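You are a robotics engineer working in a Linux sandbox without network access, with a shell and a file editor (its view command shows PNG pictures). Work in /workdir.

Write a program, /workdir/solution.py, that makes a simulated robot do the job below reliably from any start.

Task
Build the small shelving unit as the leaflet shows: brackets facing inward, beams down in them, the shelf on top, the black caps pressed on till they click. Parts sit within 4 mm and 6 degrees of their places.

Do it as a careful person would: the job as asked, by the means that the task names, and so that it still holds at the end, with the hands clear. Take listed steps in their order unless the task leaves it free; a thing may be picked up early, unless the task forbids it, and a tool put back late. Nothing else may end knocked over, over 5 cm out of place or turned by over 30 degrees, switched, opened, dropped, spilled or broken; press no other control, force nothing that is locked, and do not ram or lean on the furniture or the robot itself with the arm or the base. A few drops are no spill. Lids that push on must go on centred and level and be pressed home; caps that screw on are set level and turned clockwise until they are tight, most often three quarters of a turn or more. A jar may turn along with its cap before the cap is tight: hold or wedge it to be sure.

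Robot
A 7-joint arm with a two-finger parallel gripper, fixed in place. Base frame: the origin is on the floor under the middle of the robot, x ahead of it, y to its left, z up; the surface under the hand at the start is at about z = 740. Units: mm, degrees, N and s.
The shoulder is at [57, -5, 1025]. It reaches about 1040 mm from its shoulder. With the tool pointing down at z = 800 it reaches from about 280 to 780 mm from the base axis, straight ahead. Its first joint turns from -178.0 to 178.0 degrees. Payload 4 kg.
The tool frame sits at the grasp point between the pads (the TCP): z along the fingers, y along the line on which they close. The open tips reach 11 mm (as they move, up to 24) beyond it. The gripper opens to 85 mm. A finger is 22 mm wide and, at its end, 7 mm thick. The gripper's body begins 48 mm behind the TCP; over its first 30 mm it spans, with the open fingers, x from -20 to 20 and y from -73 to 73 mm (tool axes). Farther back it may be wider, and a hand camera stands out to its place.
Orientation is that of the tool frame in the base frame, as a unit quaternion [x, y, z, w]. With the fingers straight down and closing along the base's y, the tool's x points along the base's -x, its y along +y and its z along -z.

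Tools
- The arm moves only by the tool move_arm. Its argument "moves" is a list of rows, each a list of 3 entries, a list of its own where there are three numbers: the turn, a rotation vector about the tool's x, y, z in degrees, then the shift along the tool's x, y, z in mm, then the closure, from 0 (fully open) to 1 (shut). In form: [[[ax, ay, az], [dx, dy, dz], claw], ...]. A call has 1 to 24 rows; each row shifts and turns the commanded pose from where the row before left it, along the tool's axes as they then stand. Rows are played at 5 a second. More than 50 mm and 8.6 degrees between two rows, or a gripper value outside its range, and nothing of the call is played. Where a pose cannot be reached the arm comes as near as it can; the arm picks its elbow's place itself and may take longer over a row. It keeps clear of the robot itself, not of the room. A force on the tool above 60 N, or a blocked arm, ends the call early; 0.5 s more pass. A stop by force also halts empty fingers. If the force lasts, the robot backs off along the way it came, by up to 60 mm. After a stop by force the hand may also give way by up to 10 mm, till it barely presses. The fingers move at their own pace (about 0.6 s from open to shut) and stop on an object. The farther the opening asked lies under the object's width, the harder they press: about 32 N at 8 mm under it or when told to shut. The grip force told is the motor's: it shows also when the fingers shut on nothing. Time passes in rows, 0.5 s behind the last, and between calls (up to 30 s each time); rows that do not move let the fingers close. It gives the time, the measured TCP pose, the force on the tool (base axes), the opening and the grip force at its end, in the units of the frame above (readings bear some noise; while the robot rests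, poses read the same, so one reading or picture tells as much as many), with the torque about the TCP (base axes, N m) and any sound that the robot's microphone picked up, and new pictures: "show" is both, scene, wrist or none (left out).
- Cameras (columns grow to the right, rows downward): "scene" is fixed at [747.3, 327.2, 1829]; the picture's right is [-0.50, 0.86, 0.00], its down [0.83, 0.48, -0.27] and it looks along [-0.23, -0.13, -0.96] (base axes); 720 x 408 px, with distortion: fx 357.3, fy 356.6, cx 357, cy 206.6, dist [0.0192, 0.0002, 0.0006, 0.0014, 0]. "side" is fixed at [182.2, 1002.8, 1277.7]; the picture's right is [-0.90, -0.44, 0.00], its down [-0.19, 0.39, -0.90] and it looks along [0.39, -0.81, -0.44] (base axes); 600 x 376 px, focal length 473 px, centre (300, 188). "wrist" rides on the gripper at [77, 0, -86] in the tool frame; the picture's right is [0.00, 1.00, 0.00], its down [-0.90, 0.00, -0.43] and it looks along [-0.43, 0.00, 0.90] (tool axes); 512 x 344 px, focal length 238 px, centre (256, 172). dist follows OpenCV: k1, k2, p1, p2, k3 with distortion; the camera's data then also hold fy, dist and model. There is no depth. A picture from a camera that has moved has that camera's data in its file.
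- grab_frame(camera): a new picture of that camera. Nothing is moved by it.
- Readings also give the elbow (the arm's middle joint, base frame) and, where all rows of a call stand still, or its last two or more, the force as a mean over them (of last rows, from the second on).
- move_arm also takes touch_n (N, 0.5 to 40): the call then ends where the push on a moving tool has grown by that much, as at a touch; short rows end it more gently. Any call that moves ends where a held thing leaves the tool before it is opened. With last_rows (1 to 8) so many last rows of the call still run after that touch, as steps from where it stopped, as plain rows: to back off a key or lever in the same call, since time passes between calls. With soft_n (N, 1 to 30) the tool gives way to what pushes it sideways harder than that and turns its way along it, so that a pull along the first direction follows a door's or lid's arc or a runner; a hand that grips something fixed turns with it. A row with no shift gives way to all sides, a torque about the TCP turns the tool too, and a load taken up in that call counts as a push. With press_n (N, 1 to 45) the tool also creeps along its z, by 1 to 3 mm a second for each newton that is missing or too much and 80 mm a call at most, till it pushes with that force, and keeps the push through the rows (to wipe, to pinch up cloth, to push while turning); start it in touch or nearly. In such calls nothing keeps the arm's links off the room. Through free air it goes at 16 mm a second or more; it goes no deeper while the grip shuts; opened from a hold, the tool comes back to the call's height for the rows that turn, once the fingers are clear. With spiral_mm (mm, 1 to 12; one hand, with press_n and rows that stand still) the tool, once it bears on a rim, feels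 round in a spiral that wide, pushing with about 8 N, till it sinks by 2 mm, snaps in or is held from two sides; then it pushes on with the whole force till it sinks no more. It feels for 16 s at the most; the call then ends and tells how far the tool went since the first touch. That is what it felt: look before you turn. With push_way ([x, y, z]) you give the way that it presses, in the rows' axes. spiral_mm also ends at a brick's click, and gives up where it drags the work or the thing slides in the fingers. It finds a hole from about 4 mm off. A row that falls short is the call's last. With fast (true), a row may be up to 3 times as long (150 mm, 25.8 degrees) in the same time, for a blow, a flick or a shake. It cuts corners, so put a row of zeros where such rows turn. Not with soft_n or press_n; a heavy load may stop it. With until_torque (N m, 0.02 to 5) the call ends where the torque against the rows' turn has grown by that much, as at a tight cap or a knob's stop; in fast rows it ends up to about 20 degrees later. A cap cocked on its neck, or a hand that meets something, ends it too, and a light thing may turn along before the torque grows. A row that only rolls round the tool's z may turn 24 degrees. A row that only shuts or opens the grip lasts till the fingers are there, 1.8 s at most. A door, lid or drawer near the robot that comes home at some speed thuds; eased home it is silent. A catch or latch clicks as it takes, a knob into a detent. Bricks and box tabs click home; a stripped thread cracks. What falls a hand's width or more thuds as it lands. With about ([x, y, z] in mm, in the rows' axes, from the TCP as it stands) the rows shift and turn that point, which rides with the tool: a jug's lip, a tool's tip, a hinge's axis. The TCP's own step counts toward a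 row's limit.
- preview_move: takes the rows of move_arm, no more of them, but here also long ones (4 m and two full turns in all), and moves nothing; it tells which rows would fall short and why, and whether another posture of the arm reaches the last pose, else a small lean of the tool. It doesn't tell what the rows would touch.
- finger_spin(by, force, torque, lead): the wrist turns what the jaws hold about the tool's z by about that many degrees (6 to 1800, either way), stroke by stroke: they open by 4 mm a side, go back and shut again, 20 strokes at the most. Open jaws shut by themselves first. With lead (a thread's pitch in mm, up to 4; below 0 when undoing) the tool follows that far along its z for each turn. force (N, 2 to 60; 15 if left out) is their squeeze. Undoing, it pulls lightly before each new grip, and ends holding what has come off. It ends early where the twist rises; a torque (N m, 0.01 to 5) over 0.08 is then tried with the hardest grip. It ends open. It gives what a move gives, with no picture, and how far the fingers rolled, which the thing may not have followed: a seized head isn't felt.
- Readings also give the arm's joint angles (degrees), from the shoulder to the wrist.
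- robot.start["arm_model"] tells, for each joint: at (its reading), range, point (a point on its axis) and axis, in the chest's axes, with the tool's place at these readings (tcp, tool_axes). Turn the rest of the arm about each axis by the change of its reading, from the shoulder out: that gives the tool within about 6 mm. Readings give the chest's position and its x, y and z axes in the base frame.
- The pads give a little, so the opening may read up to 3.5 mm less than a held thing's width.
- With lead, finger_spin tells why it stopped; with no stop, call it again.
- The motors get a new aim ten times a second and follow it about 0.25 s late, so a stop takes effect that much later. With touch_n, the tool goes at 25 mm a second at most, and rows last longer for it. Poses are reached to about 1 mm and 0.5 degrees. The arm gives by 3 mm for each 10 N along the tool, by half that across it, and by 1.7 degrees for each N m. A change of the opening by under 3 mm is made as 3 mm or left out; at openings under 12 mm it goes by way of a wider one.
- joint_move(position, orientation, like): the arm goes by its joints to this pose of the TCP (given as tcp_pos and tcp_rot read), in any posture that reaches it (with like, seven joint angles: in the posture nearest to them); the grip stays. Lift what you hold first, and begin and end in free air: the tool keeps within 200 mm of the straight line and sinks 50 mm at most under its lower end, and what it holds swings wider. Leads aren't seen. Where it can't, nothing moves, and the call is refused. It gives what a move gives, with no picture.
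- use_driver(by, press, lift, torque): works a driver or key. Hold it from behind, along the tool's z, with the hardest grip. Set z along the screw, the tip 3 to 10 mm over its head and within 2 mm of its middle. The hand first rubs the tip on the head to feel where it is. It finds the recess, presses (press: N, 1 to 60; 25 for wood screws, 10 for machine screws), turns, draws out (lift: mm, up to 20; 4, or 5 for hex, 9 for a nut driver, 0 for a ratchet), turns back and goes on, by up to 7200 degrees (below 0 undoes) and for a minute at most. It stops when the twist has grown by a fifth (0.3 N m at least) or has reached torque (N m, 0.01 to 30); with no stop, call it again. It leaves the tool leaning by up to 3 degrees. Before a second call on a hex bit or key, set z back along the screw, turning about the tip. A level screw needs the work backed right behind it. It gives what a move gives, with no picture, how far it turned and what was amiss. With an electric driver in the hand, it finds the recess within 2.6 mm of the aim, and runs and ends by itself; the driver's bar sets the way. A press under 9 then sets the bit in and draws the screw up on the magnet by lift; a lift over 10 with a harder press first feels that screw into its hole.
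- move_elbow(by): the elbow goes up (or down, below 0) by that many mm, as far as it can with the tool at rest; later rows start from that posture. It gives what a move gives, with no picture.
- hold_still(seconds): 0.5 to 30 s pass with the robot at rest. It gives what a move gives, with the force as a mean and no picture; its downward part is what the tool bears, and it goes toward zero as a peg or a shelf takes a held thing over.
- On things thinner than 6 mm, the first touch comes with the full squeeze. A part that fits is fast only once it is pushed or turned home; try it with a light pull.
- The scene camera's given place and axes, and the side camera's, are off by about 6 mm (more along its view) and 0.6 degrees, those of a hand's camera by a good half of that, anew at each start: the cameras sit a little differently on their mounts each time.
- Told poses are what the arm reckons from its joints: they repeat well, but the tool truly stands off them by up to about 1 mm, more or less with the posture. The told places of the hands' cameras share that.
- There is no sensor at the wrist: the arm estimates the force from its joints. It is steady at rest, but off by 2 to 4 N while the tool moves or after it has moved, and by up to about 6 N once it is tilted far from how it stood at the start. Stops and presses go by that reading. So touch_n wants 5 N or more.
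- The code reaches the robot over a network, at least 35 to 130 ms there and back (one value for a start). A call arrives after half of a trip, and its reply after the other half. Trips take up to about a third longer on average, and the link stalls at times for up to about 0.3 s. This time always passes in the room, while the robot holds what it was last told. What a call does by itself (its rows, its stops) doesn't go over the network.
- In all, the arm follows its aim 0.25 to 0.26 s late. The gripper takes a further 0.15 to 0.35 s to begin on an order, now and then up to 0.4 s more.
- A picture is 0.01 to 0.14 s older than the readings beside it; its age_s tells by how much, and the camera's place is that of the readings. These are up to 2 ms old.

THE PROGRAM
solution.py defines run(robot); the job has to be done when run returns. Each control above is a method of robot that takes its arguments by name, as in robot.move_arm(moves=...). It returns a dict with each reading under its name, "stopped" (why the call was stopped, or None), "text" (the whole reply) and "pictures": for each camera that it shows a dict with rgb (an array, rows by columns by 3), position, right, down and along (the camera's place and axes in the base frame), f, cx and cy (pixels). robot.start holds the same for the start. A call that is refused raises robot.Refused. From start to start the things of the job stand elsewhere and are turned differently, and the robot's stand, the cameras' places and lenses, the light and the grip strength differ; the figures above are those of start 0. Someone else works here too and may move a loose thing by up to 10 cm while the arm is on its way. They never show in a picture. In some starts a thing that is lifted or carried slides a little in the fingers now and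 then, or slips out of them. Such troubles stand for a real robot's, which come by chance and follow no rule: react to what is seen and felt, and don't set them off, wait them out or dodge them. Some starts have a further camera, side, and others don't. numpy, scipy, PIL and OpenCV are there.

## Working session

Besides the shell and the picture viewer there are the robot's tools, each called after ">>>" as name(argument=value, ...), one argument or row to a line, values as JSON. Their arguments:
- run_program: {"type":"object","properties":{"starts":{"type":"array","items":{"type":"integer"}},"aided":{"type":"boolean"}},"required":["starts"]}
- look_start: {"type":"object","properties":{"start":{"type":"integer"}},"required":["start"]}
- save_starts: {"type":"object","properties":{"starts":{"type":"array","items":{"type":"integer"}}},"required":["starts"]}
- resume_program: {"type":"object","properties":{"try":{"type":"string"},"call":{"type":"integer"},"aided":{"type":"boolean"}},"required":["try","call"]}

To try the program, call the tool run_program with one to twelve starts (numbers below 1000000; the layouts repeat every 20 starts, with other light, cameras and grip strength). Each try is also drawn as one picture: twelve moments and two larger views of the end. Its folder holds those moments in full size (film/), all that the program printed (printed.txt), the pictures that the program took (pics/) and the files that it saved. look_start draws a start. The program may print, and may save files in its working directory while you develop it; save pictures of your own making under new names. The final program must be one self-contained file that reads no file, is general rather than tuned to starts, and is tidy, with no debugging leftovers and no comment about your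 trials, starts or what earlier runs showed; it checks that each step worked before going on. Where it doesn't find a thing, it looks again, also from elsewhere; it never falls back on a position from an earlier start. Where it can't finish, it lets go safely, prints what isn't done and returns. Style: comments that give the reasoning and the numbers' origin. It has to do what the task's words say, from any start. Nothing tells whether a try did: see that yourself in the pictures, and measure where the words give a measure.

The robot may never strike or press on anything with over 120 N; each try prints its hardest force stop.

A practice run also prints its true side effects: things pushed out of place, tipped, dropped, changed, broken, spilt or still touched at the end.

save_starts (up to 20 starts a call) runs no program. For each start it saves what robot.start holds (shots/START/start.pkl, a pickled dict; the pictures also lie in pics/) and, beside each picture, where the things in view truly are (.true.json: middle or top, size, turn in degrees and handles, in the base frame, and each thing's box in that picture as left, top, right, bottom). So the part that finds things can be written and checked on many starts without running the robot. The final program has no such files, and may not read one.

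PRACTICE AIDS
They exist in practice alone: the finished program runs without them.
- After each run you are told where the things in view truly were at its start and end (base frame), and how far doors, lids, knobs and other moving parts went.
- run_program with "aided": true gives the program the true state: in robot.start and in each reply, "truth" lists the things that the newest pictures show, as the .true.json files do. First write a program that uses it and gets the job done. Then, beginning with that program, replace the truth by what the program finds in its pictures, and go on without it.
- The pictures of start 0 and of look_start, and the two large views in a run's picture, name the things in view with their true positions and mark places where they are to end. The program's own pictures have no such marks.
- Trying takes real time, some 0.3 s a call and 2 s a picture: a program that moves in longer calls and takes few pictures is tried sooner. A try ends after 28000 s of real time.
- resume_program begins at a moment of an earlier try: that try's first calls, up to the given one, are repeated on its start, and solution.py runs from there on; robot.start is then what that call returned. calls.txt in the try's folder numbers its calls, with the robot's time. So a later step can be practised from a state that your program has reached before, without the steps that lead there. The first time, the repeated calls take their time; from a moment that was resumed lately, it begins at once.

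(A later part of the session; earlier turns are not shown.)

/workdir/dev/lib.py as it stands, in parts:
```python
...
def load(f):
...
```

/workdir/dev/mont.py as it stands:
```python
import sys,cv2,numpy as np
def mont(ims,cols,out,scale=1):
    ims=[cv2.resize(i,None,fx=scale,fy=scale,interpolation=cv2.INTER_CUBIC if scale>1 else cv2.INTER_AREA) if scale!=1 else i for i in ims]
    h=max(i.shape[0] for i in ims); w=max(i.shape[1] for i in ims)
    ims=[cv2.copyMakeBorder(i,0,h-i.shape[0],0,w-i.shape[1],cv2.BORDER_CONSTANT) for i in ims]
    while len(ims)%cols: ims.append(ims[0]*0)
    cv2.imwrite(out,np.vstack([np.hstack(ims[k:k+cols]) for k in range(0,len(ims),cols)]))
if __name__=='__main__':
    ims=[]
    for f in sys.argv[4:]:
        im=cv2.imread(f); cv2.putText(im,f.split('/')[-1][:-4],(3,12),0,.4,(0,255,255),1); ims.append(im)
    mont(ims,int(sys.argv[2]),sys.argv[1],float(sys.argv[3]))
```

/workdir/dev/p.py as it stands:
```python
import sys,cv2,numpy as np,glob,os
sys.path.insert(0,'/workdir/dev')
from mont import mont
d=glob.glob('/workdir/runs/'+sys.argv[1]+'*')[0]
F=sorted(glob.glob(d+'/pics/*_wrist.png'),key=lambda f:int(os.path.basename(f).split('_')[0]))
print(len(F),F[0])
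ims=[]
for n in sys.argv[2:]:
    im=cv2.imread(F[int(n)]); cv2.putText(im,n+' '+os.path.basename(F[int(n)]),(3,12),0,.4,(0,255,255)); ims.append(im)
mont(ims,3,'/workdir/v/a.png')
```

```bash
cd /workdir && cat dev/mc.py dev/m1.py
```

```text
# planning-level Monte Carlo: fake robot, perfect sight
from lib import *
import lib, types, traceback
class Refused(Exception): pass
class Fake:
    Refused=Refused
    def __init__(s,start):
        s.start=dict(start); s.K=Kinematics(start); s.lim=np.array(start['arm_model']['range'],float)
        s.q=np.array(start['joint angles'],float); s.aim=s.K.forward(s.q)[0]; s.w=85.; s.b=None; s.t=0; s.log=[]; s.grip=0; s.worst=99
        s.start.update(s.read())
    def read(s,stop=None,heard=None):
        T=s.K.forward(s.q)[0]
        return {'tcp_pos':T[:3,3].tolist(),'tcp_rot':Rotation.from_matrix(T[:3,:3]).as_quat().tolist(),'joint angles':s.q.tolist(),'gripper_width':s.w,'wrist_force':[0,0,0],'stopped':stop,'heard':heard,'t':s.t}
    def watch(s,T):
        if s.b:
            c,r=hand_balls(s.w); g=s.b.bench.obstacles(s.b.part).clearance(apply(T,c),r,5.)
            who=[f.name for f in traceback.extract_stack()]
            if g<-1.5 and not {'fit_in','_lower','push','_let_go'}&set(who[-7:]): s.log.append('HIT %.0f %s'%(g,who[-7:-2]))
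    def move_arm(s,moves,touch_n=None):
        for turn,shift,cl in moves:
            s.aim=s.aim@twist(np.r_[shift,turn]); s.t+=.2
            s.w=max(85*(1-cl),s.grip if cl==1 else 0)
            q=s.K.track(s.q,[s.aim,s.aim])[0]; s.q=np.clip(q,s.lim[:,0]+2.5,s.lim[:,1]-2.5)
            T=s.K.forward(s.q)[0]; s.watch(T)
            if apart(T,s.aim)[0]>6 or apart(T,s.aim)[1]>3: s.aim=T; s.log.append('short %s'%s.q.round()); break
        return s.read(heard='snap' if any(f.name=='_press_home' for f in traceback.extract_stack()) else None)
    def joint_move(s,position,like,orientation):
        s.aim=pose(position,Rotation.from_quat(orientation).as_matrix()); s.q=s.K.track(like,[s.aim]*2)[0]; s.t+=3
        return s.read()
def settle(part,T,S):
    """crude frictionless drop"""
    T=shifted(T,-(S.travel(apply(T,part.shape.skin),-Z)-.01)*Z); sk=part.shape.skin
    from scipy.optimize import linprog
    for it in range(60):
        pts=apply(T,sk); n,w,d=S.contacts(pts,4.)
        if not len(n): T=shifted(T,-2*Z); continue
        A=np.c_[w,np.radians(np.cross(pts[n]-T[:3,3],w))]
        m=1.5 if it<45 else .4; rot=m*57/np.linalg.norm(sk,axis=1).max()
        r=linprog(np.r_[[.25,.25,1,.02,.02,.1],[.25,.25,-1,.02,.02,.1]]*np.r_[[1,1,1,.2,.2,.2]*2],A_ub=np.c_[-A,A],b_ub=-d,bounds=[(0,m),(0,m),(0,m),(0,rot*2),(0,rot),(0,rot)]*2)
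        if not r.success: return None
        x=r.x[:6]-r.x[6:]
        if abs(x).max()<1e-3: break
        T=pose(T[:3,3]+x[:3],spin(x[3:])@T[:3,:3])
    return T
STARTS=[pickle.load(open(f'/workdir/shots/{n}/start.pkl','rb')) for n in range(20)]
def centre(n):
    tr=json.load(open(f'/workdir/shots/{n}/pics/000_scene.true.json'))['things']
    c=[x for x in tr if x['name']=='shelving post'][0]['centre']
    return np.array([413+50*round((c[0]-101-413)/50),10+50*round((c[1]+195-10)/50),749.])
HOME={'long beam':[(25,-275),(-21.6,-275)],'short beam':[(-68,-275),(-114.4,-275)]}
def case(seed):
    rng=np.random.default_rng(seed); n=seed%20; B=pose(centre(n)); bench=Bench(B); posts=bench.loose; bench.loose=[]
    places=list(PLACES); k=rng.integers(len(places)); name=places[k][0]
    for pl in places[:k]: bench.built[pl]=PARTS[pl[0]].at(B@PLACES[pl])
    for pl in places[k:]:
        if pl[0]=='post': t=posts[pl[1]]
        elif pl[0] in HOME: t=PARTS[pl[0]].at(B@turned(90*Z,(*HOME[pl[0]][pl[1]],11)))
        elif pl[0]=='shelf': t=PARTS['shelf'].at(B@turned(0*Z,(50,270,14)))
        else: t=PARTS['cap'].at(B@pose(([-60,-110,-70,-115][pl[1]],[190,250,310,370][pl[1]],8)))
        if pl==places[k]: home=t.pose[:3,3]
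        else: bench.loose.append(t)
    goal=(B@PLACES[places[k]])[:3,3]
    for _ in range(30):
        c=home+(goal-home)*rng.random()+rng.normal(size=3)*{'post':60,'cap':70}.get(name,30); c[2]=1000
        up=Z if name=='shelf' else [X,-X,Y,-Y,Z,-Z][rng.integers(4) if name=='post' else rng.integers(6) if name=='cap' else 2+rng.integers(4)]
        yaw=rng.random()*360 if name in('post','cap') else heading((B@PLACES[places[k]])[:3,0])+rng.normal()*35
        T=pose(c,spin(yaw*Z)@frame_along(up)[:,[1,2,0]].T); 
        if 'beam' in name and abs(T[2,0])<.1: T=pose(c,spin((yaw-heading(T[:3,0]))*Z)@T[:3,:3])
        S=bench.solids()
        if not np.isfinite(S.travel(apply(T,PARTS[name].shape.skin),-Z)): continue
        T=settle(PARTS[name],T,S)
        if T is not None and T[2,3]>740 and (T[2,3]<800 or levelled(T)[1]<1 ): break
    part=PARTS[name].at(T); bench.loose.append(part)
    return n,bench,part
def play(n,bench,part,verbose=False):
    r=Fake(STARTS[n]); b=Builder.__new__(Builder); b.bench=bench; b.pilot=Pilot(r,bench); b.arm=b.pilot.arm; b.lookout=lk=Lookout(r,b.pilot)
    b.planner=Planner(bench,b.pilot.kinematics); b.origin=None; b.setbacks=collections.Counter(); r.b=b; b.part=part
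    b.pilot.picture=lambda: types.SimpleNamespace(tool=b.arm.pose,eye=b.arm.pose@b.pilot.camera.mount)
    def inspect(p):
        v=[]
        for _ in range(2): v.append(b.pilot.look(outline(p),{'cap':150,'short beam':170}.get(p.name,200),v,[p],LOW))
        T=settle(p,shifted(p.pose,6*Z),bench.solids(p)) if r.log else p.pose
        if T is not None: p.pose=T
        return v
    lk.inspect=inspect; lk.confirm=lk.check=lambda *a:True; lk.see_held=lambda *a,**k:None; lk.seat=lambda pl,v: bench.base.pose@PLACES[pl]
    pl=b.planner.plan
    def plan(p,*a):
        m=pl(p,*a); r.grip=m.width; r.log.append(('push%d'%apart(p.pose,m.target)[0] if not m.release else 'in' if m.place else 'move')+'/%d>%d'%(lean(-(p.pose@m.grip)[:3,2]),lean(-(m.target@m.grip)[:3,2])))
        if verbose: print(r.log[-1],'c%.1f'%m.cost,m.grip[:3,3],apply(inverse(bench.base.pose),p.pose[:3,3]),'>',apply(inverse(bench.base.pose),m.target[:3,3]),m.target[2,:3])
        return m
    b.planner.plan=plan
    for k in range(4):
        try:
            if k: b.free_hand()
            b.handle(part); b.free_hand(); return True,r.log,b
        except Trouble as e:
            r.log.append('!'+str(e)[:22])
            if verbose: print(e,[f.name+':%d'%f.lineno for f in traceback.extract_tb(e.__traceback__)][1:],r.q.round(),b.arm.pose[:3,3])
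            if 'no grip' in str(e): break
    return False,r.log,b
def desc(bench,part):
    T=inverse(bench.base.pose)@part.pose; ax=2 if part.name=='post' else 0
    return '%s built%d x%d %s yaw%d up%s'%(part.name,len(bench.built),bench.base.pose[0,3],T[:3,3].round().astype(int),heading(T[:3,ax]),T[2,:3].round(1))
if __name__=='__main__':
    seeds=eval(sys.argv[1]); bad=0
    for seed in seeds:
        n,bench,part=case(seed); d=desc(bench,part); t=time.time(); ok,log,b=play(n,bench,part,len(seeds)==1); bad+=not ok
        print('ok ' if ok else 'BAD',seed,d,'|',' '.join(dict.fromkeys(log)),'%.0fs'%(time.time()-t),flush=True)
    print('bad',bad,'of',len(seeds))
from mc import *
B=pose([612.5,160,749.7]); bench=Bench(B); bench.loose=[]
bench.built={k:PARTS[k[0]].at(B@T) for k,T in PLACES.items() if k[0]!='cap'}
for c in ((-148,204,5),(47,435,-1),(-63,334,8)): bench.loose.append(PARTS['cap'].at(B@pose(c)))
x=np.array([-.94,-.34,0]); x=unit(x); part=PARTS['cap'].at(B@pose((-85.7,188.1,8),np.c_[x,np.cross(-Z,x),-Z])); bench.loose.append(part)
go=Pilot.go
def g(s,goal,then=()):
    try: return go(s,goal,then)
    except NoWay:
        if s.held and not hasattr(s,'dbg'):
            s.dbg=1; obs=s.bench.obstacles(); print('NOWAY from',s.arm.joints.round(),s.arm.aim[:3,3],s.arm.aim[:3,2],'to',goal[:3,3],goal[:3,2])
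            print('up',[(t[:3,3].round().tolist(),round(float(s.clearance(t,obs,40))),round(float(s.kinematics.margin(q)))) for t,q in s._rise(s.arm.aim,s.arm.joints,obs)])
            onward=[goal]+[st for a,b in zip([goal,*then],then) for st in line(a,b)]
            for best,q in s._postures(onward)[:3]:
                print(best,q.round(),'down',[(t[:3,3].round().tolist(),round(float(s.clearance(t,obs,40))),round(float(s.kinematics.margin(q)))) for t,q in s._rise(goal,q,obs)][-3:])
        raise
Pilot.go=g
r=Fake(STARTS[14]); r.q=np.array([46.8,42,-.4,123.2,143.3,32.4,12.9]); r.w=24.8; r.aim=r.K.forward(r.q)[0]; r.start.update(r.read()); p=Pilot(r,bench); bench.forget(part)
print(p.arm.pose.round(2))
p.held=part.at(inverse(p.arm.pose)@shifted(part.pose,40*Z)); print(p.held.pose.round(2))
z=unit(np.array([-.87,-.5,0])); T=B@pose((-115,-450,3.5),np.c_[Z,np.cross(z,Z),z]); tool=T@inverse(p.held.pose)
try: p.go(shifted(tool,20*Z),[tool,tool@pose(-55*Z)]); print('ok')
except NoWay: pass
except Trouble: print(r.log,r.lim.tolist())
```

```bash
cd /workdir && grep -n "fell short\|REFUSED" runs/022_start42/log.txt | head -8 | cut -c1-700; echo; grep -c "" runs/022_start42/log.txt; n=$(grep -n "REFUSED" runs/022_start42/log.txt | head -1 | cut -d: -f1); sed -n "$((n-8)),$((n+6))p" runs/022_start42/log.txt | cut -c1-600
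```

```text
119: 623.6 #362 v93     REFUSED joint_move it found no way there; nothing moved {'position': [352.57, 8.37, 1034.27], 'like': [-27.1, -12.68, -0.0, 127.73, -33.14, 56.3, -97.89], 'orientation': [-0.32, 0.91, 0.09, 0.24]} [  72.9   15.8    9.8  114.4   38.6   75.8 -133.4] [ 344.7  152.2 1007.8]
138: 706.6 #410 v105     REFUSED joint_move it found no way there; nothing moved {'position': [352.57, 8.37, 1034.27], 'like': [-27.1, -12.68, -0.0, 127.73, -33.14, 56.3, -97.89], 'orientation': [-0.32, 0.91, 0.09, 0.24]} [  73.2   13.2    9.9  111.2   38.1   80.6 -129.7] [ 344.4  152.9 1038.1]
224:1114.4 #647 v157     REFUSED joint_move it found no way there; nothing moved {'position': [129.28, 217.61, 873.3], 'like': [112.92, 55.77, -7.12, 112.98, 34.5, 87.44, 60.96], 'orientation': [-0.21, 0.77, -0.42, 0.44]} [ 97.1  54.9   8.6  94.5  20.5  88.9 -41.3] [178.7 264.3 857.8]
225:1119.0 #648 v157     REFUSED joint_move it found no way there; nothing moved {'position': [98.34, 221.95, 884.23], 'like': [127.74, 56.24, -24.12, 131.63, 49.26, 86.34, 162.59], 'orientation': [0.79, 0.06, 0.61, -0.05]} [ 96.1  61.9 -31.9 112.3  42.1 100.1  44.5] [129.6 217.5 873.1]
226:1120.8 #649 v157   ! follow the arm fell short [ 98.7  64.3 -37.3 116.5  44.7 102.6  68.2] [123.3 213.8 877.9] t: 1120.8 tcp_pos: [123.3, 213.8, 877.9] tcp_rot: [-0.444, 0.65, -0.501, 0.359] wrist_force: [-0.4, -2.4, -2.1] moment: [-0.06, -0.01, 0.33] gripper_width: 85.3 grip_force: 0.1 joint angles: [98.7, 64
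227:1120.8 #649 v157   ! go the arm fell short [ 98.7  64.3 -37.3 116.5  44.7 102.6  68.2] [123.3 213.8 877.9] 
228:1120.8 #649 v157   ! inspect the arm fell short
229:1120.8 #649 v157   ! step the arm fell short

266
 601.7 #346 v89   held 0.86 moved [ 0. -0.  0. -0.  0.  0.] w 12.0 F [-1.3 -0.7 -0.5] | err [0.3 0.4 0.8] tilt 0 yaw 0.0
 601.7 #346 v89   seat [0.74 0.  ] [-0.  -0.2  0.  -0.1] part [ 0.4  0.  76.2]
 607.2 #348 v89     robot: stopped in row 10: the force on the tool changed by as much as was ask None F [-1.4, -1.1, 0.3] w 12.0
 610.6 #350 v90   held 0.79 moved [ 0.1 -0.2  0.  -0.   0.   0.1] w 12.0 F [-1.4 -1.4 -0.1] | err [0.6 0.8 0.8] tilt 0 yaw 0.0
 610.6 #350 v90   let go
 615.4 #355 v91   check ('short beam', 1) [0.82] | err [0.9 0.4 0.6] tilt 0 yaw 0.0
 615.4 #355 v91 free hand
 616.6 #356 v91 audit
 623.6 #362 v93     REFUSED joint_move it found no way there; nothing moved {'position': [352.57, 8.37, 1034.27], 'like': [-27.1, -12.68, -0.0, 127.73, -33.14, 56.3, -97.89], 'orientation': [-0.32, 0.91, 0.09, 0.24]} [  72.9   15.8    9.8  114.4   38.6   75.8 -133.4] [ 344.7  152.2 1007.8]
 637.2 #369 v95   check ('long beam', 0) [0.77] | err [0.  0.3 0.6] tilt 0 yaw -90.0
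 637.2 #369 v95   check ('long beam', 1) [0.73] | err [-0.4  0.5  0.6] tilt 0 yaw -90.0
 637.2 #369 v95   check ('short beam', 0) [0.74] | err [-0.1  0.7  0.6] tilt 0 yaw 0.0
 637.2 #369 v95   check ('short beam', 1) [0.69] | err [0.9 0.4 0.6] tilt 0 yaw 0.0
 637.2 #369 v95 == shelf 
 645.7 #375 v97   inspect shelf 0.83 [ 50.4 269.7  14. ] x[-1.  0.  0.] z[ 0. -0.  1.] | err [0.3 0.3 0.5] tilt 0 yaw -90.0
```

```bash
cd /workdir && grep -h "REFUSED" runs/0*/log.txt | cut -c1-330 | sed -E 's/ +/ /g' | tail -30; ls runs/022_start42 runs/022_start42/film | head -40
```

```text
 359.6 #181 v47 REFUSED joint_move it found no way there; nothing moved {'position': [674.14, -53.44, 1049.98], 'like': [-23.17, 52.82, -45.83, 31.77, 20.41, 102.59, -92.83], 'orientation': [0.7, -0.7, -0.09, -0.09]} [-27.2 54.6 -42.6 28. 49.5 100.8 101.6] [ 662.2 -278.9 1049. ]
 360.9 #182 v47 REFUSED joint_move it found no way there; nothing moved {'position': [663.0, -51.02, 1079.98], 'like': [-12.3, 47.77, -0.0, 29.15, -15.31, 105.94, -81.36], 'orientation': [0.7, -0.7, -0.09, -0.09]} [-27.4 51.8 -42.5 28. 48.7 103.4 102.3] [ 646.7 -273.6 1079.2]
 360.9 #182 v47 REFUSED joint_move it found no way there; nothing moved {'position': [663.0, -51.02, 1079.98], 'like': [-17.92, 48.64, -23.29, 29.15, 2.27, 105.29, -87.27], 'orientation': [0.7, -0.7, -0.09, -0.09]} [-27.4 51.8 -42.5 28. 48.7 103.4 102.3] [ 646.7 -273.6 1079.2]
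 360.9 #182 v47 REFUSED joint_move it found no way there; nothing moved {'position': [663.0, -51.02, 1079.98], 'like': [-22.54, 51.07, -45.81, 29.15, 19.84, 106.39, -93.12], 'orientation': [0.7, -0.7, -0.09, -0.09]} [-27.4 51.8 -42.5 28. 48.7 103.4 102.3] [ 646.7 -273.6 1079.2]
 362.3 #183 v47 REFUSED joint_move it found no way there; nothing moved {'position': [645.24, -47.14, 1109.98], 'like': [-12.3, 44.95, 0.0, 29.15, -15.54, 108.67, -82.15], 'orientation': [0.7, -0.7, -0.09, -0.09]} [-28.3 49.3 -45.7 28.2 50.4 106.5 102.4] [ 628.9 -268.1 1109.4]
 362.3 #183 v47 REFUSED joint_move it found no way there; nothing moved {'position': [645.24, -47.14, 1109.98], 'like': [-18.18, 45.83, -23.68, 29.15, 1.74, 107.98, -88.14], 'orientation': [0.7, -0.7, -0.09, -0.09]} [-28.3 49.3 -45.7 28.2 50.4 106.5 102.4] [ 628.9 -268.1 1109.4]
 362.3 #183 v47 REFUSED joint_move it found no way there; nothing moved {'position': [645.24, -47.14, 1109.98], 'like': [-22.97, 48.29, -46.48, 29.15, 19.02, 109.01, -94.08], 'orientation': [0.7, -0.7, -0.09, -0.09]} [-28.3 49.3 -45.7 28.2 50.4 106.5 102.4] [ 628.9 -268.1 1109.4]
 363.7 #184 v47 REFUSED joint_move it found no way there; nothing moved {'position': [625.4, -42.82, 1139.98], 'like': [-12.3, 42.03, 0.0, 29.15, -15.83, 111.47, -82.99], 'orientation': [0.7, -0.7, -0.09, -0.09]} [-28.6 46.3 -45.6 28.2 49.5 109.1 103.2] [ 609.5 -261.7 1139.6]
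 363.7 #184 v47 REFUSED joint_move it found no way there; nothing moved {'position': [625.4, -42.82, 1139.98], 'like': [-18.5, 42.93, -24.12, 29.15, 1.14, 110.74, -89.08], 'orientation': [0.7, -0.7, -0.09, -0.09]} [-28.6 46.3 -45.6 28.2 49.5 109.1 103.2] [ 609.5 -261.7 1139.6]
 363.7 #184 v47 REFUSED joint_move it found no way there; nothing moved {'position': [625.4, -42.82, 1139.98], 'like': [-23.49, 45.43, -47.24, 29.15, 18.12, 111.7, -95.14], 'orientation': [0.7, -0.7, -0.09, -0.09]} [-28.6 46.3 -45.6 28.2 49.5 109.1 103.2] [ 609.5 -261.7 1139.6]
 365.1 #185 v47 REFUSED joint_move it found no way there; nothing moved {'position': [603.27, -37.99, 1169.98], 'like': [-12.3, 39.01, -0.0, 29.15, -16.18, 114.38, -83.89], 'orientation': [0.7, -0.7, -0.09, -0.09]} [-29.1 43.2 -45.6 28.2 48.5 111.9 103.9] [ 588.2 -254.5 1169.5]
 365.1 #185 v47 REFUSED joint_move it found no way there; nothing moved {'position': [603.27, -37.99, 1169.98], 'like': [-18.88, 39.92, -24.62, 29.15, 0.46, 113.6, -90.11], 'orientation': [0.7, -0.7, -0.09, -0.09]} [-29.1 43.2 -45.6 28.2 48.5 111.9 103.9] [ 588.2 -254.5 1169.5]
 365.1 #185 v47 REFUSED joint_move it found no way there; nothing moved {'position': [603.27, -37.99, 1169.98], 'like': [-24.11, 42.46, -48.11, 29.15, 17.1, 114.47, -96.31], 'orientation': [0.7, -0.7, -0.09, -0.09]} [-29.1 43.2 -45.6 28.2 48.5 111.9 103.9] [ 588.2 -254.5 1169.5]
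 366.3 #186 v47 REFUSED joint_move it found no way there; nothing moved {'position': [578.54, -32.6, 1199.98], 'like': [-12.3, 35.85, -0.0, 29.15, -16.62, 117.41, -84.88], 'orientation': [0.7, -0.7, -0.09, -0.09]} [-29.6 40. -45.7 28.1 47.6 114.8 104.8] [ 563.6 -247.2 1199.9]
 366.3 #186 v47 REFUSED joint_move it found no way there; nothing moved {'position': [495.15, -298.31, 1199.98], 'like': [-3.14, 28.77, 66.46, 55.76, -34.77, 96.01, -154.65], 'orientation': [0.25, 0.96, -0.03, 0.13]} [-29.6 40. -45.7 28.1 47.6 114.8 104.8] [ 563.6 -247.2 1199.9]
 366.3 #186 v47 REFUSED joint_move it found no way there; nothing moved {'position': [495.15, -298.31, 1199.98], 'like': [-14.41, 22.46, 37.91, 55.76, -18.42, 91.24, -164.18], 'orientation': [0.25, 0.96, -0.03, 0.13]} [-29.6 40. -45.7 28.1 47.6 114.8 104.8] [ 563.6 -247.2 1199.9]
 293.9 #142 v37 REFUSED joint_move it found no way there; nothing moved {'position': [635.86, -139.86, 1125.82], 'like': [-14.93, 44.18, -16.69, 26.64, 17.78, 109.41, 11.55], 'orientation': [1.0, 0.02, -0.0, 0.05]} [-19.9 50.9 -34.5 17.9 44.8 110.6 105.2] [ 646.5 -236.1 1124. ]
1763.8 #964 v249 REFUSED joint_move it found no way there; nothing moved {'position': [423.1, -351.08, 979.24], 'like': [-57.0, 15.94, 6.78, 124.29, -87.33, 33.29, 33.05], 'orientation': [-0.56, 0.73, -0.33, 0.23]} [ -43.3 12.1 7.3 129.9 -112.2 14.9 124.6] [ 429.6 -332.1 970.3]
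1131.0 #593 v149 REFUSED joint_move it found no way there; nothing moved {'position': [307.82, -38.66, 1066.65], 'like': [-64.82, -8.9, -0.0, 128.47, -42.88, 80.94, 123.17], 'orientation': [0.86, 0.34, 0.36, -0.14]} [-24.3 3. -10.2 116.1 -13.2 88.2 35.2] [ 229.5 32.2 1025.4]
 978.3 #502 v135 REFUSED joint_move it found no way there; nothing moved {'position': [547.25, -319.36, 896.43], 'like': [-56.3, 40.83, -0.82, 118.22, -111.17, 50.03, -22.37], 'orientation': [-0.0, 0.86, 0.0, 0.5]} [-38.4 41.7 7.5 77.3 -30.9 58.8 89.8] [ 570.1 -316.4 900. ]
1654.2 #873 v229 REFUSED joint_move it found no way there; nothing moved {'position': [658.03, 375.12, 1021.07], 'like': [58.05, 45.36, 6.02, 82.43, 82.34, 58.09, -45.53], 'orientation': [0.7, 0.43, 0.4, 0.41]} [ 59.2 27.6 13. 123.5 126.5 17.9 28.1] [490.8 341.2 905.1]
1927.8 #1018 v265 REFUSED joint_move it found no way there; nothing moved {'position': [447.74, -394.49, 933.5], 'like': [-3.87, 32.04, 29.03, 116.88, 85.44, 24.45, 83.97], 'orientation': [0.33, 0.84, -0.36, 0.22]} [ 31.8 31. 61.2 130. 144.8 9.8 165.2] [ 491.6 -273.7 955.9]
1940.8 #1020 v265 REFUSED joint_move it found no way there; nothing moved {'position': [483.93, -298.65, 941.17], 'like': [-69.62, 32.97, -26.82, 93.41, -19.2, 51.37, -91.02], 'orientation': [-0.25, 0.93, 0.07, 0.25]} [-35.4 32.6 3.3 105. 31.3 37.5 -1.6] [ 379.6 -380.1 860.3]
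1980.0 #1049 v272 REFUSED joint_move it found no way there; nothing moved {'position': [539.76, -276.82, 844.45], 'like': [24.73, 58.19, 46.78, 125.47, 148.04, 27.34, 146.41], 'orientation': [0.75, -0.43, 0.43, 0.25]} [-23.4 56.1 -9.3 64.1 29.7 83.4 37. ] [ 511.8 -281.4 838.6]
2232.7 #1180 v304 REFUSED joint_move it found no way there; nothing moved {'position': [552.34, -250.7, 903.48], 'like': [-83.68, 48.84, -51.73, 127.44, -153.2, 24.37, -150.93], 'orientation': [0.87, 0.0, 0.5, -0.0]} [-14.2 32.1 47.2 113.7 -72.1 49.5 -73.4] [ 483.3 -288.4 898.2]
2511.8 #1331 v338 REFUSED joint_move it found no way there; nothing moved {'position': [647.3, 482.7, 1016.26], 'like': [33.56, 48.01, -13.21, 44.97, 8.79, 61.75, -56.06], 'orientation': [0.97, -0.11, 0.14, -0.18]} [ 35.9 56.3 -17.2 30.3 1. 67.6 -153. ] [ 618. 568.9 1016.8]
 623.6 #362 v93 REFUSED joint_move it found no way there; nothing moved {'position': [352.57, 8.37, 1034.27], 'like': [-27.1, -12.68, -0.0, 127.73, -33.14, 56.3, -97.89], 'orientation': [-0.32, 0.91, 0.09, 0.24]} [ 72.9 15.8 9.8 114.4 38.6 75.8 -133.4] [ 344.7 152.2 1007.8]
 706.6 #410 v105 REFUSED joint_move it found no way there; nothing moved {'position': [352.57, 8.37, 1034.27], 'like': [-27.1, -12.68, -0.0, 127.73, -33.14, 56.3, -97.89], 'orientation': [-0.32, 0.91, 0.09, 0.24]} [ 73.2 13.2 9.9 111.2 38.1 80.6 -129.7] [ 344.4 152.9 1038.1]
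1114.4 #647 v157 REFUSED joint_move it found no way there; nothing moved {'position': [129.28, 217.61, 873.3], 'like': [112.92, 55.77, -7.12, 112.98, 34.5, 87.44, 60.96], 'orientation': [-0.21, 0.77, -0.42, 0.44]} [ 97.1 54.9 8.6 94.5 20.5 88.9 -41.3] [178.7 264.3 857.8]
1119.0 #648 v157 REFUSED joint_move it found no way there; nothing moved {'position': [98.34, 221.95, 884.23], 'like': [127.74, 56.24, -24.12, 131.63, 49.26, 86.34, 162.59], 'orientation': [0.79, 0.06, 0.61, -0.05]} [ 96.1 61.9 -31.9 112.3 42.1 100.1 44.5] [129.6 217.5 873.1]
runs/022_start42:
calls.txt
data.pkl
film
film.png
log.txt
pics
printed.txt
solution.py

runs/022_start42/film:
00_0s.png
01_40s.png
02_66s.png
03_138s.png
04_203s.png
05_261s.png
06_369s.png
07_462s.png
08_642s.png
09_887s.png
10_985s.png
11_1130s.png
```

View /workdir/runs/022_start42/film/11_1130s.png

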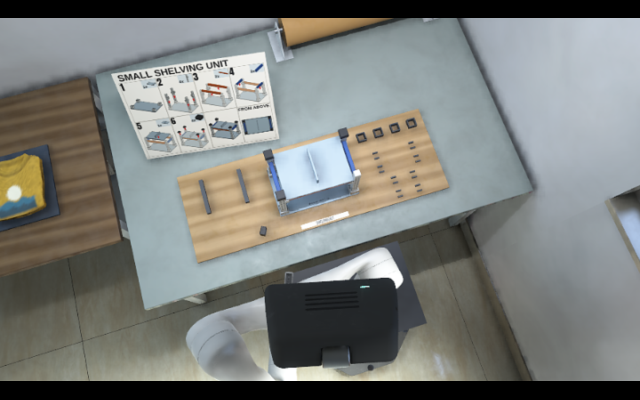

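```bash
cd /workdir && sed -n 205,236p runs/022_start42/log.txt | cut -c1-260 | sed -E 's/ +/ /g'; sed -n 645,655p runs/022_start42/calls.txt | cut -c1-400
```

```text
 955.6 #566 v139 held 0.78 moved [ 0.2 0.6 -0.2 0. 0. 0. ] w 24.8 F [-1.7 -1.2 0.4] | err [0.6 0.9 0.4] tilt 19 yaw 30.0
 958.8 #569 v140 held 0.87 moved [-0. -0. -0. 0. -0. 0.] w 24.8 F [-0.8 -1.3 0.1] | err [-0.2 0.5 0.4] tilt 19 yaw 30.0
 972.5 #575 v141 held 0.85 moved [ 0. -0. 0. -0. -0. 0.] w 24.8 F [-1.1 0.2 0. ] | err [-0.5 0.3 0.6] tilt 1 yaw -120.0
 974.8 #576 v141 let go
1012.2 #592 v143 hollow side 1 (up 1.0): 0.035
1012.2 #592 v143 hollow side 1 (up 1.0): 0.014
1012.2 #592 v143 inspect cap 0.61 [-115. 360.7 8. ] x[0.5 0.86 0. ] z[-0. -0. 1.] | err [-1.1 0.3 0.5] tilt 0 yaw -120.0
1012.2 #592 v143 plan ('cap', 3) lean 0>0 c2.3 open+22/22 grip [ 0. 0. 18.] 
1026.8 #598 v144 confirm [ 0.2 -0.5 0. 0. -0. 0.9] last view [61. 75.] | err [-0.5 0.2 0.5] tilt 0 yaw -120.0
1032.5 #603 v145 held 0.76 moved [ 0.9 0.6 -0.3 0. -0.1 -0. ] w 24.8 F [-1.8 -0.5 0.1] | err [ 0. 0.5 -0.3] tilt 0 yaw -119.0
1035.7 #606 v146 held 0.77/0.83 moved [-0. -0. -0. -0. -0. -0.] w 24.8 F [-2.2 -0.4 -2.3] | err [ 0.4 0.8 -0.2] tilt 0 yaw -119.0
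1035.7 #607 v146 robot: stopped in row 13: the held thing left the tool thud F [-2.3, 0.7, 0.4] w 0.0
1039.0 #607 v146 ! follow stopped in row 13: the held thing left the tool [ 27.3 7.5 -12.6 108.8 1.4 63.6 -16.3] [320.6 210.9 994.5] t: 1039.0 tcp_pos: [320.6, 210.9, 994.5] tcp_rot: [0.978, 0.209, 0.001, -0.004] wrist_force: [-2.3, 0.7, 0.4] moment: [-
1039.0 #607 v146 ! go stopped in row 13: the held thing left the tool [ 27.3 7.5 -12.6 108.8 1.4 63.6 -16.3] [320.6 210.9 994.5] 
1039.0 #607 v146 ! step stopped in row 13: the held thing left the tool
1039.0 #607 v146 free hand
1039.7 #608 v146 audit
1099.0 #639 v155 survey [('cap', -107, 187, 13)] missing {}
1099.0 #639 v155 == cap 
1114.4 #647 v157 REFUSED joint_move it found no way there; nothing moved {'position': [129.28, 217.61, 873.3], 'like': [112.92, 55.77, -7.12, 112.98, 34.5, 87.44, 60.96], 'orientation': [-0.21, 0.77, -0.42, 0.44]} [ 97.1 54.9 8.6 94.5 20.5 88.9 -41.3
1119.0 #648 v157 REFUSED joint_move it found no way there; nothing moved {'position': [98.34, 221.95, 884.23], 'like': [127.74, 56.24, -24.12, 131.63, 49.26, 86.34, 162.59], 'orientation': [0.79, 0.06, 0.61, -0.05]} [ 96.1 61.9 -31.9 112.3 42.1 100.1 44
1120.8 #649 v157 ! follow the arm fell short [ 98.7 64.3 -37.3 116.5 44.7 102.6 68.2] [123.3 213.8 877.9] t: 1120.8 tcp_pos: [123.3, 213.8, 877.9] tcp_rot: [-0.444, 0.65, -0.501, 0.359] wrist_force: [-0.4, -2.4, -2.1] moment: [-0.06, -0.01, 0.33] gripper_
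1120.8 #649 v157 ! go the arm fell short [ 98.7 64.3 -37.3 116.5 44.7 102.6 68.2] [123.3 213.8 877.9] 
1120.8 #649 v157 ! inspect the arm fell short
1120.8 #649 v157 ! step the arm fell short
1120.8 #649 v157 free hand
1121.6 #650 v157 ! follow the arm fell short [ 98.6 64.3 -37.3 116.5 44.7 102.6 68.1] [123.3 213.9 877.8] t: 1121.6 tcp_pos: [123.3, 213.9, 877.8] tcp_rot: [-0.443, 0.651, -0.501, 0.36] wrist_force: [-0.3, -2.3, -2.1] moment: [-0.06, -0.01, 0.32] gripper_
1121.6 #650 v157 ! free_hand the arm fell short
1121.6 #650 v157 free hand
1122.4 #651 v157 ! follow the arm fell short [ 98.6 64.3 -37.3 116.5 44.7 102.6 68.1] [123.3 213.9 877.9] t: 1122.4 tcp_pos: [123.3, 213.9, 877.9] tcp_rot: [-0.443, 0.651, -0.501, 0.36] wrist_force: [-0.3, -2.4, -2.1] moment: [-0.06, -0.02, 0.32] gripper_
1122.4 #651 v157 ! free_hand the arm fell short
1122.4 #651 v157 free hand
645 1106.8 s grab_frame
646 1108.6 s move_arm
647 1114.4 s joint_move
648 1119.0 s move_arm
649 1120.8 s move_arm
650 1121.6 s move_arm
651 1122.4 s move_arm
652 1123.2 s move_arm
653 1124.0 s move_arm
654 1124.9 s move_arm
655 1125.7 s move_arm
```

```bash
cd /workdir && python3 - <<'E'
import cv2,numpy as np,pickle
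a=cv2.imread('start0/pics/000_side.png'); b=cv2.imread('start0/pics/000_scene.png')
a=cv2.resize(a,None,fx=1.6,fy=1.6,interpolation=cv2.INTER_CUBIC); b=cv2.resize(b,(a.shape[1],int(b.shape[0]*a.shape[1]/b.shape[1])),interpolation=cv2.INTER_CUBIC)
cv2.imwrite('v/a.png',np.r_[a,b])
s=pickle.load(open('shots/0/start.pkl','rb')); print(s['arm_model']); print([k for k in s])
E
python3 dev/p.py 022_start42 155 156 157 >/dev/null 2>&1; cp v/a.png v/b.png; python3 - <<'E'
import cv2,numpy as np
a=cv2.imread('/workdir/start0/pics/000_side.png'); b=cv2.imread('/workdir/start0/pics/000_scene.png')
a=cv2.resize(a,None,fx=1.6,fy=1.6,interpolation=cv2.INTER_CUBIC); b=cv2.resize(b,(a.shape[1],int(b.shape[0]*a.shape[1]/b.shape[1])),interpolation=cv2.INTER_CUBIC)
cv2.imwrite('/workdir/v/a.png',np.r_[a,b])
E
```

```text
{'at': [-31.95, 27.25, -60.82, 81.17, 23.62, 85.18, 151.96], 'range': [[-175.0, 175.0], [-126.0, 126.0], [-175.0, 175.0], [2.0, 145.0], [-175.0, 175.0], [-117.0, 117.0], [-175.0, 175.0]], 'point': [[60.0, 0.0, -128.4], [57.2, -4.6, 0.0], [135.5, -60.9, 187.0], [214.7, -106.7, 376.6], [395.5, -3.8, 361.6], [488.6, 45.9, 352.7], [488.5, 46.1, 185.3]], 'axis': [[0.0, 0.0, 1.0], [0.5292, 0.8485, 0.0], [-0.3885, 0.2423, -0.889], [-0.4006, 0.8245, 0.3998], [-0.8796, -0.4682, 0.0841], [-0.4698, 0.8828, 0.0005], [0.0003, -0.0004, 1.0]], 'slides': [False, False, False, False, False, False, False], 'tcp': [488.4, 46.2, 43.2], 'tool_axes': [[-1.0, 0.0003, 0.0003], [0.0003, 1.0, 0.0004], [-0.0003, 0.0004, -1.0]]}
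['stopped', 'text', 't', 'tcp_pos', 'tcp_rot', 'wrist_force', 'moment', 'gripper_width', 'grip_force', 'joint angles', 'elbow', 'chest position', 'chest axes', 'pictures', 'arm_model']
```

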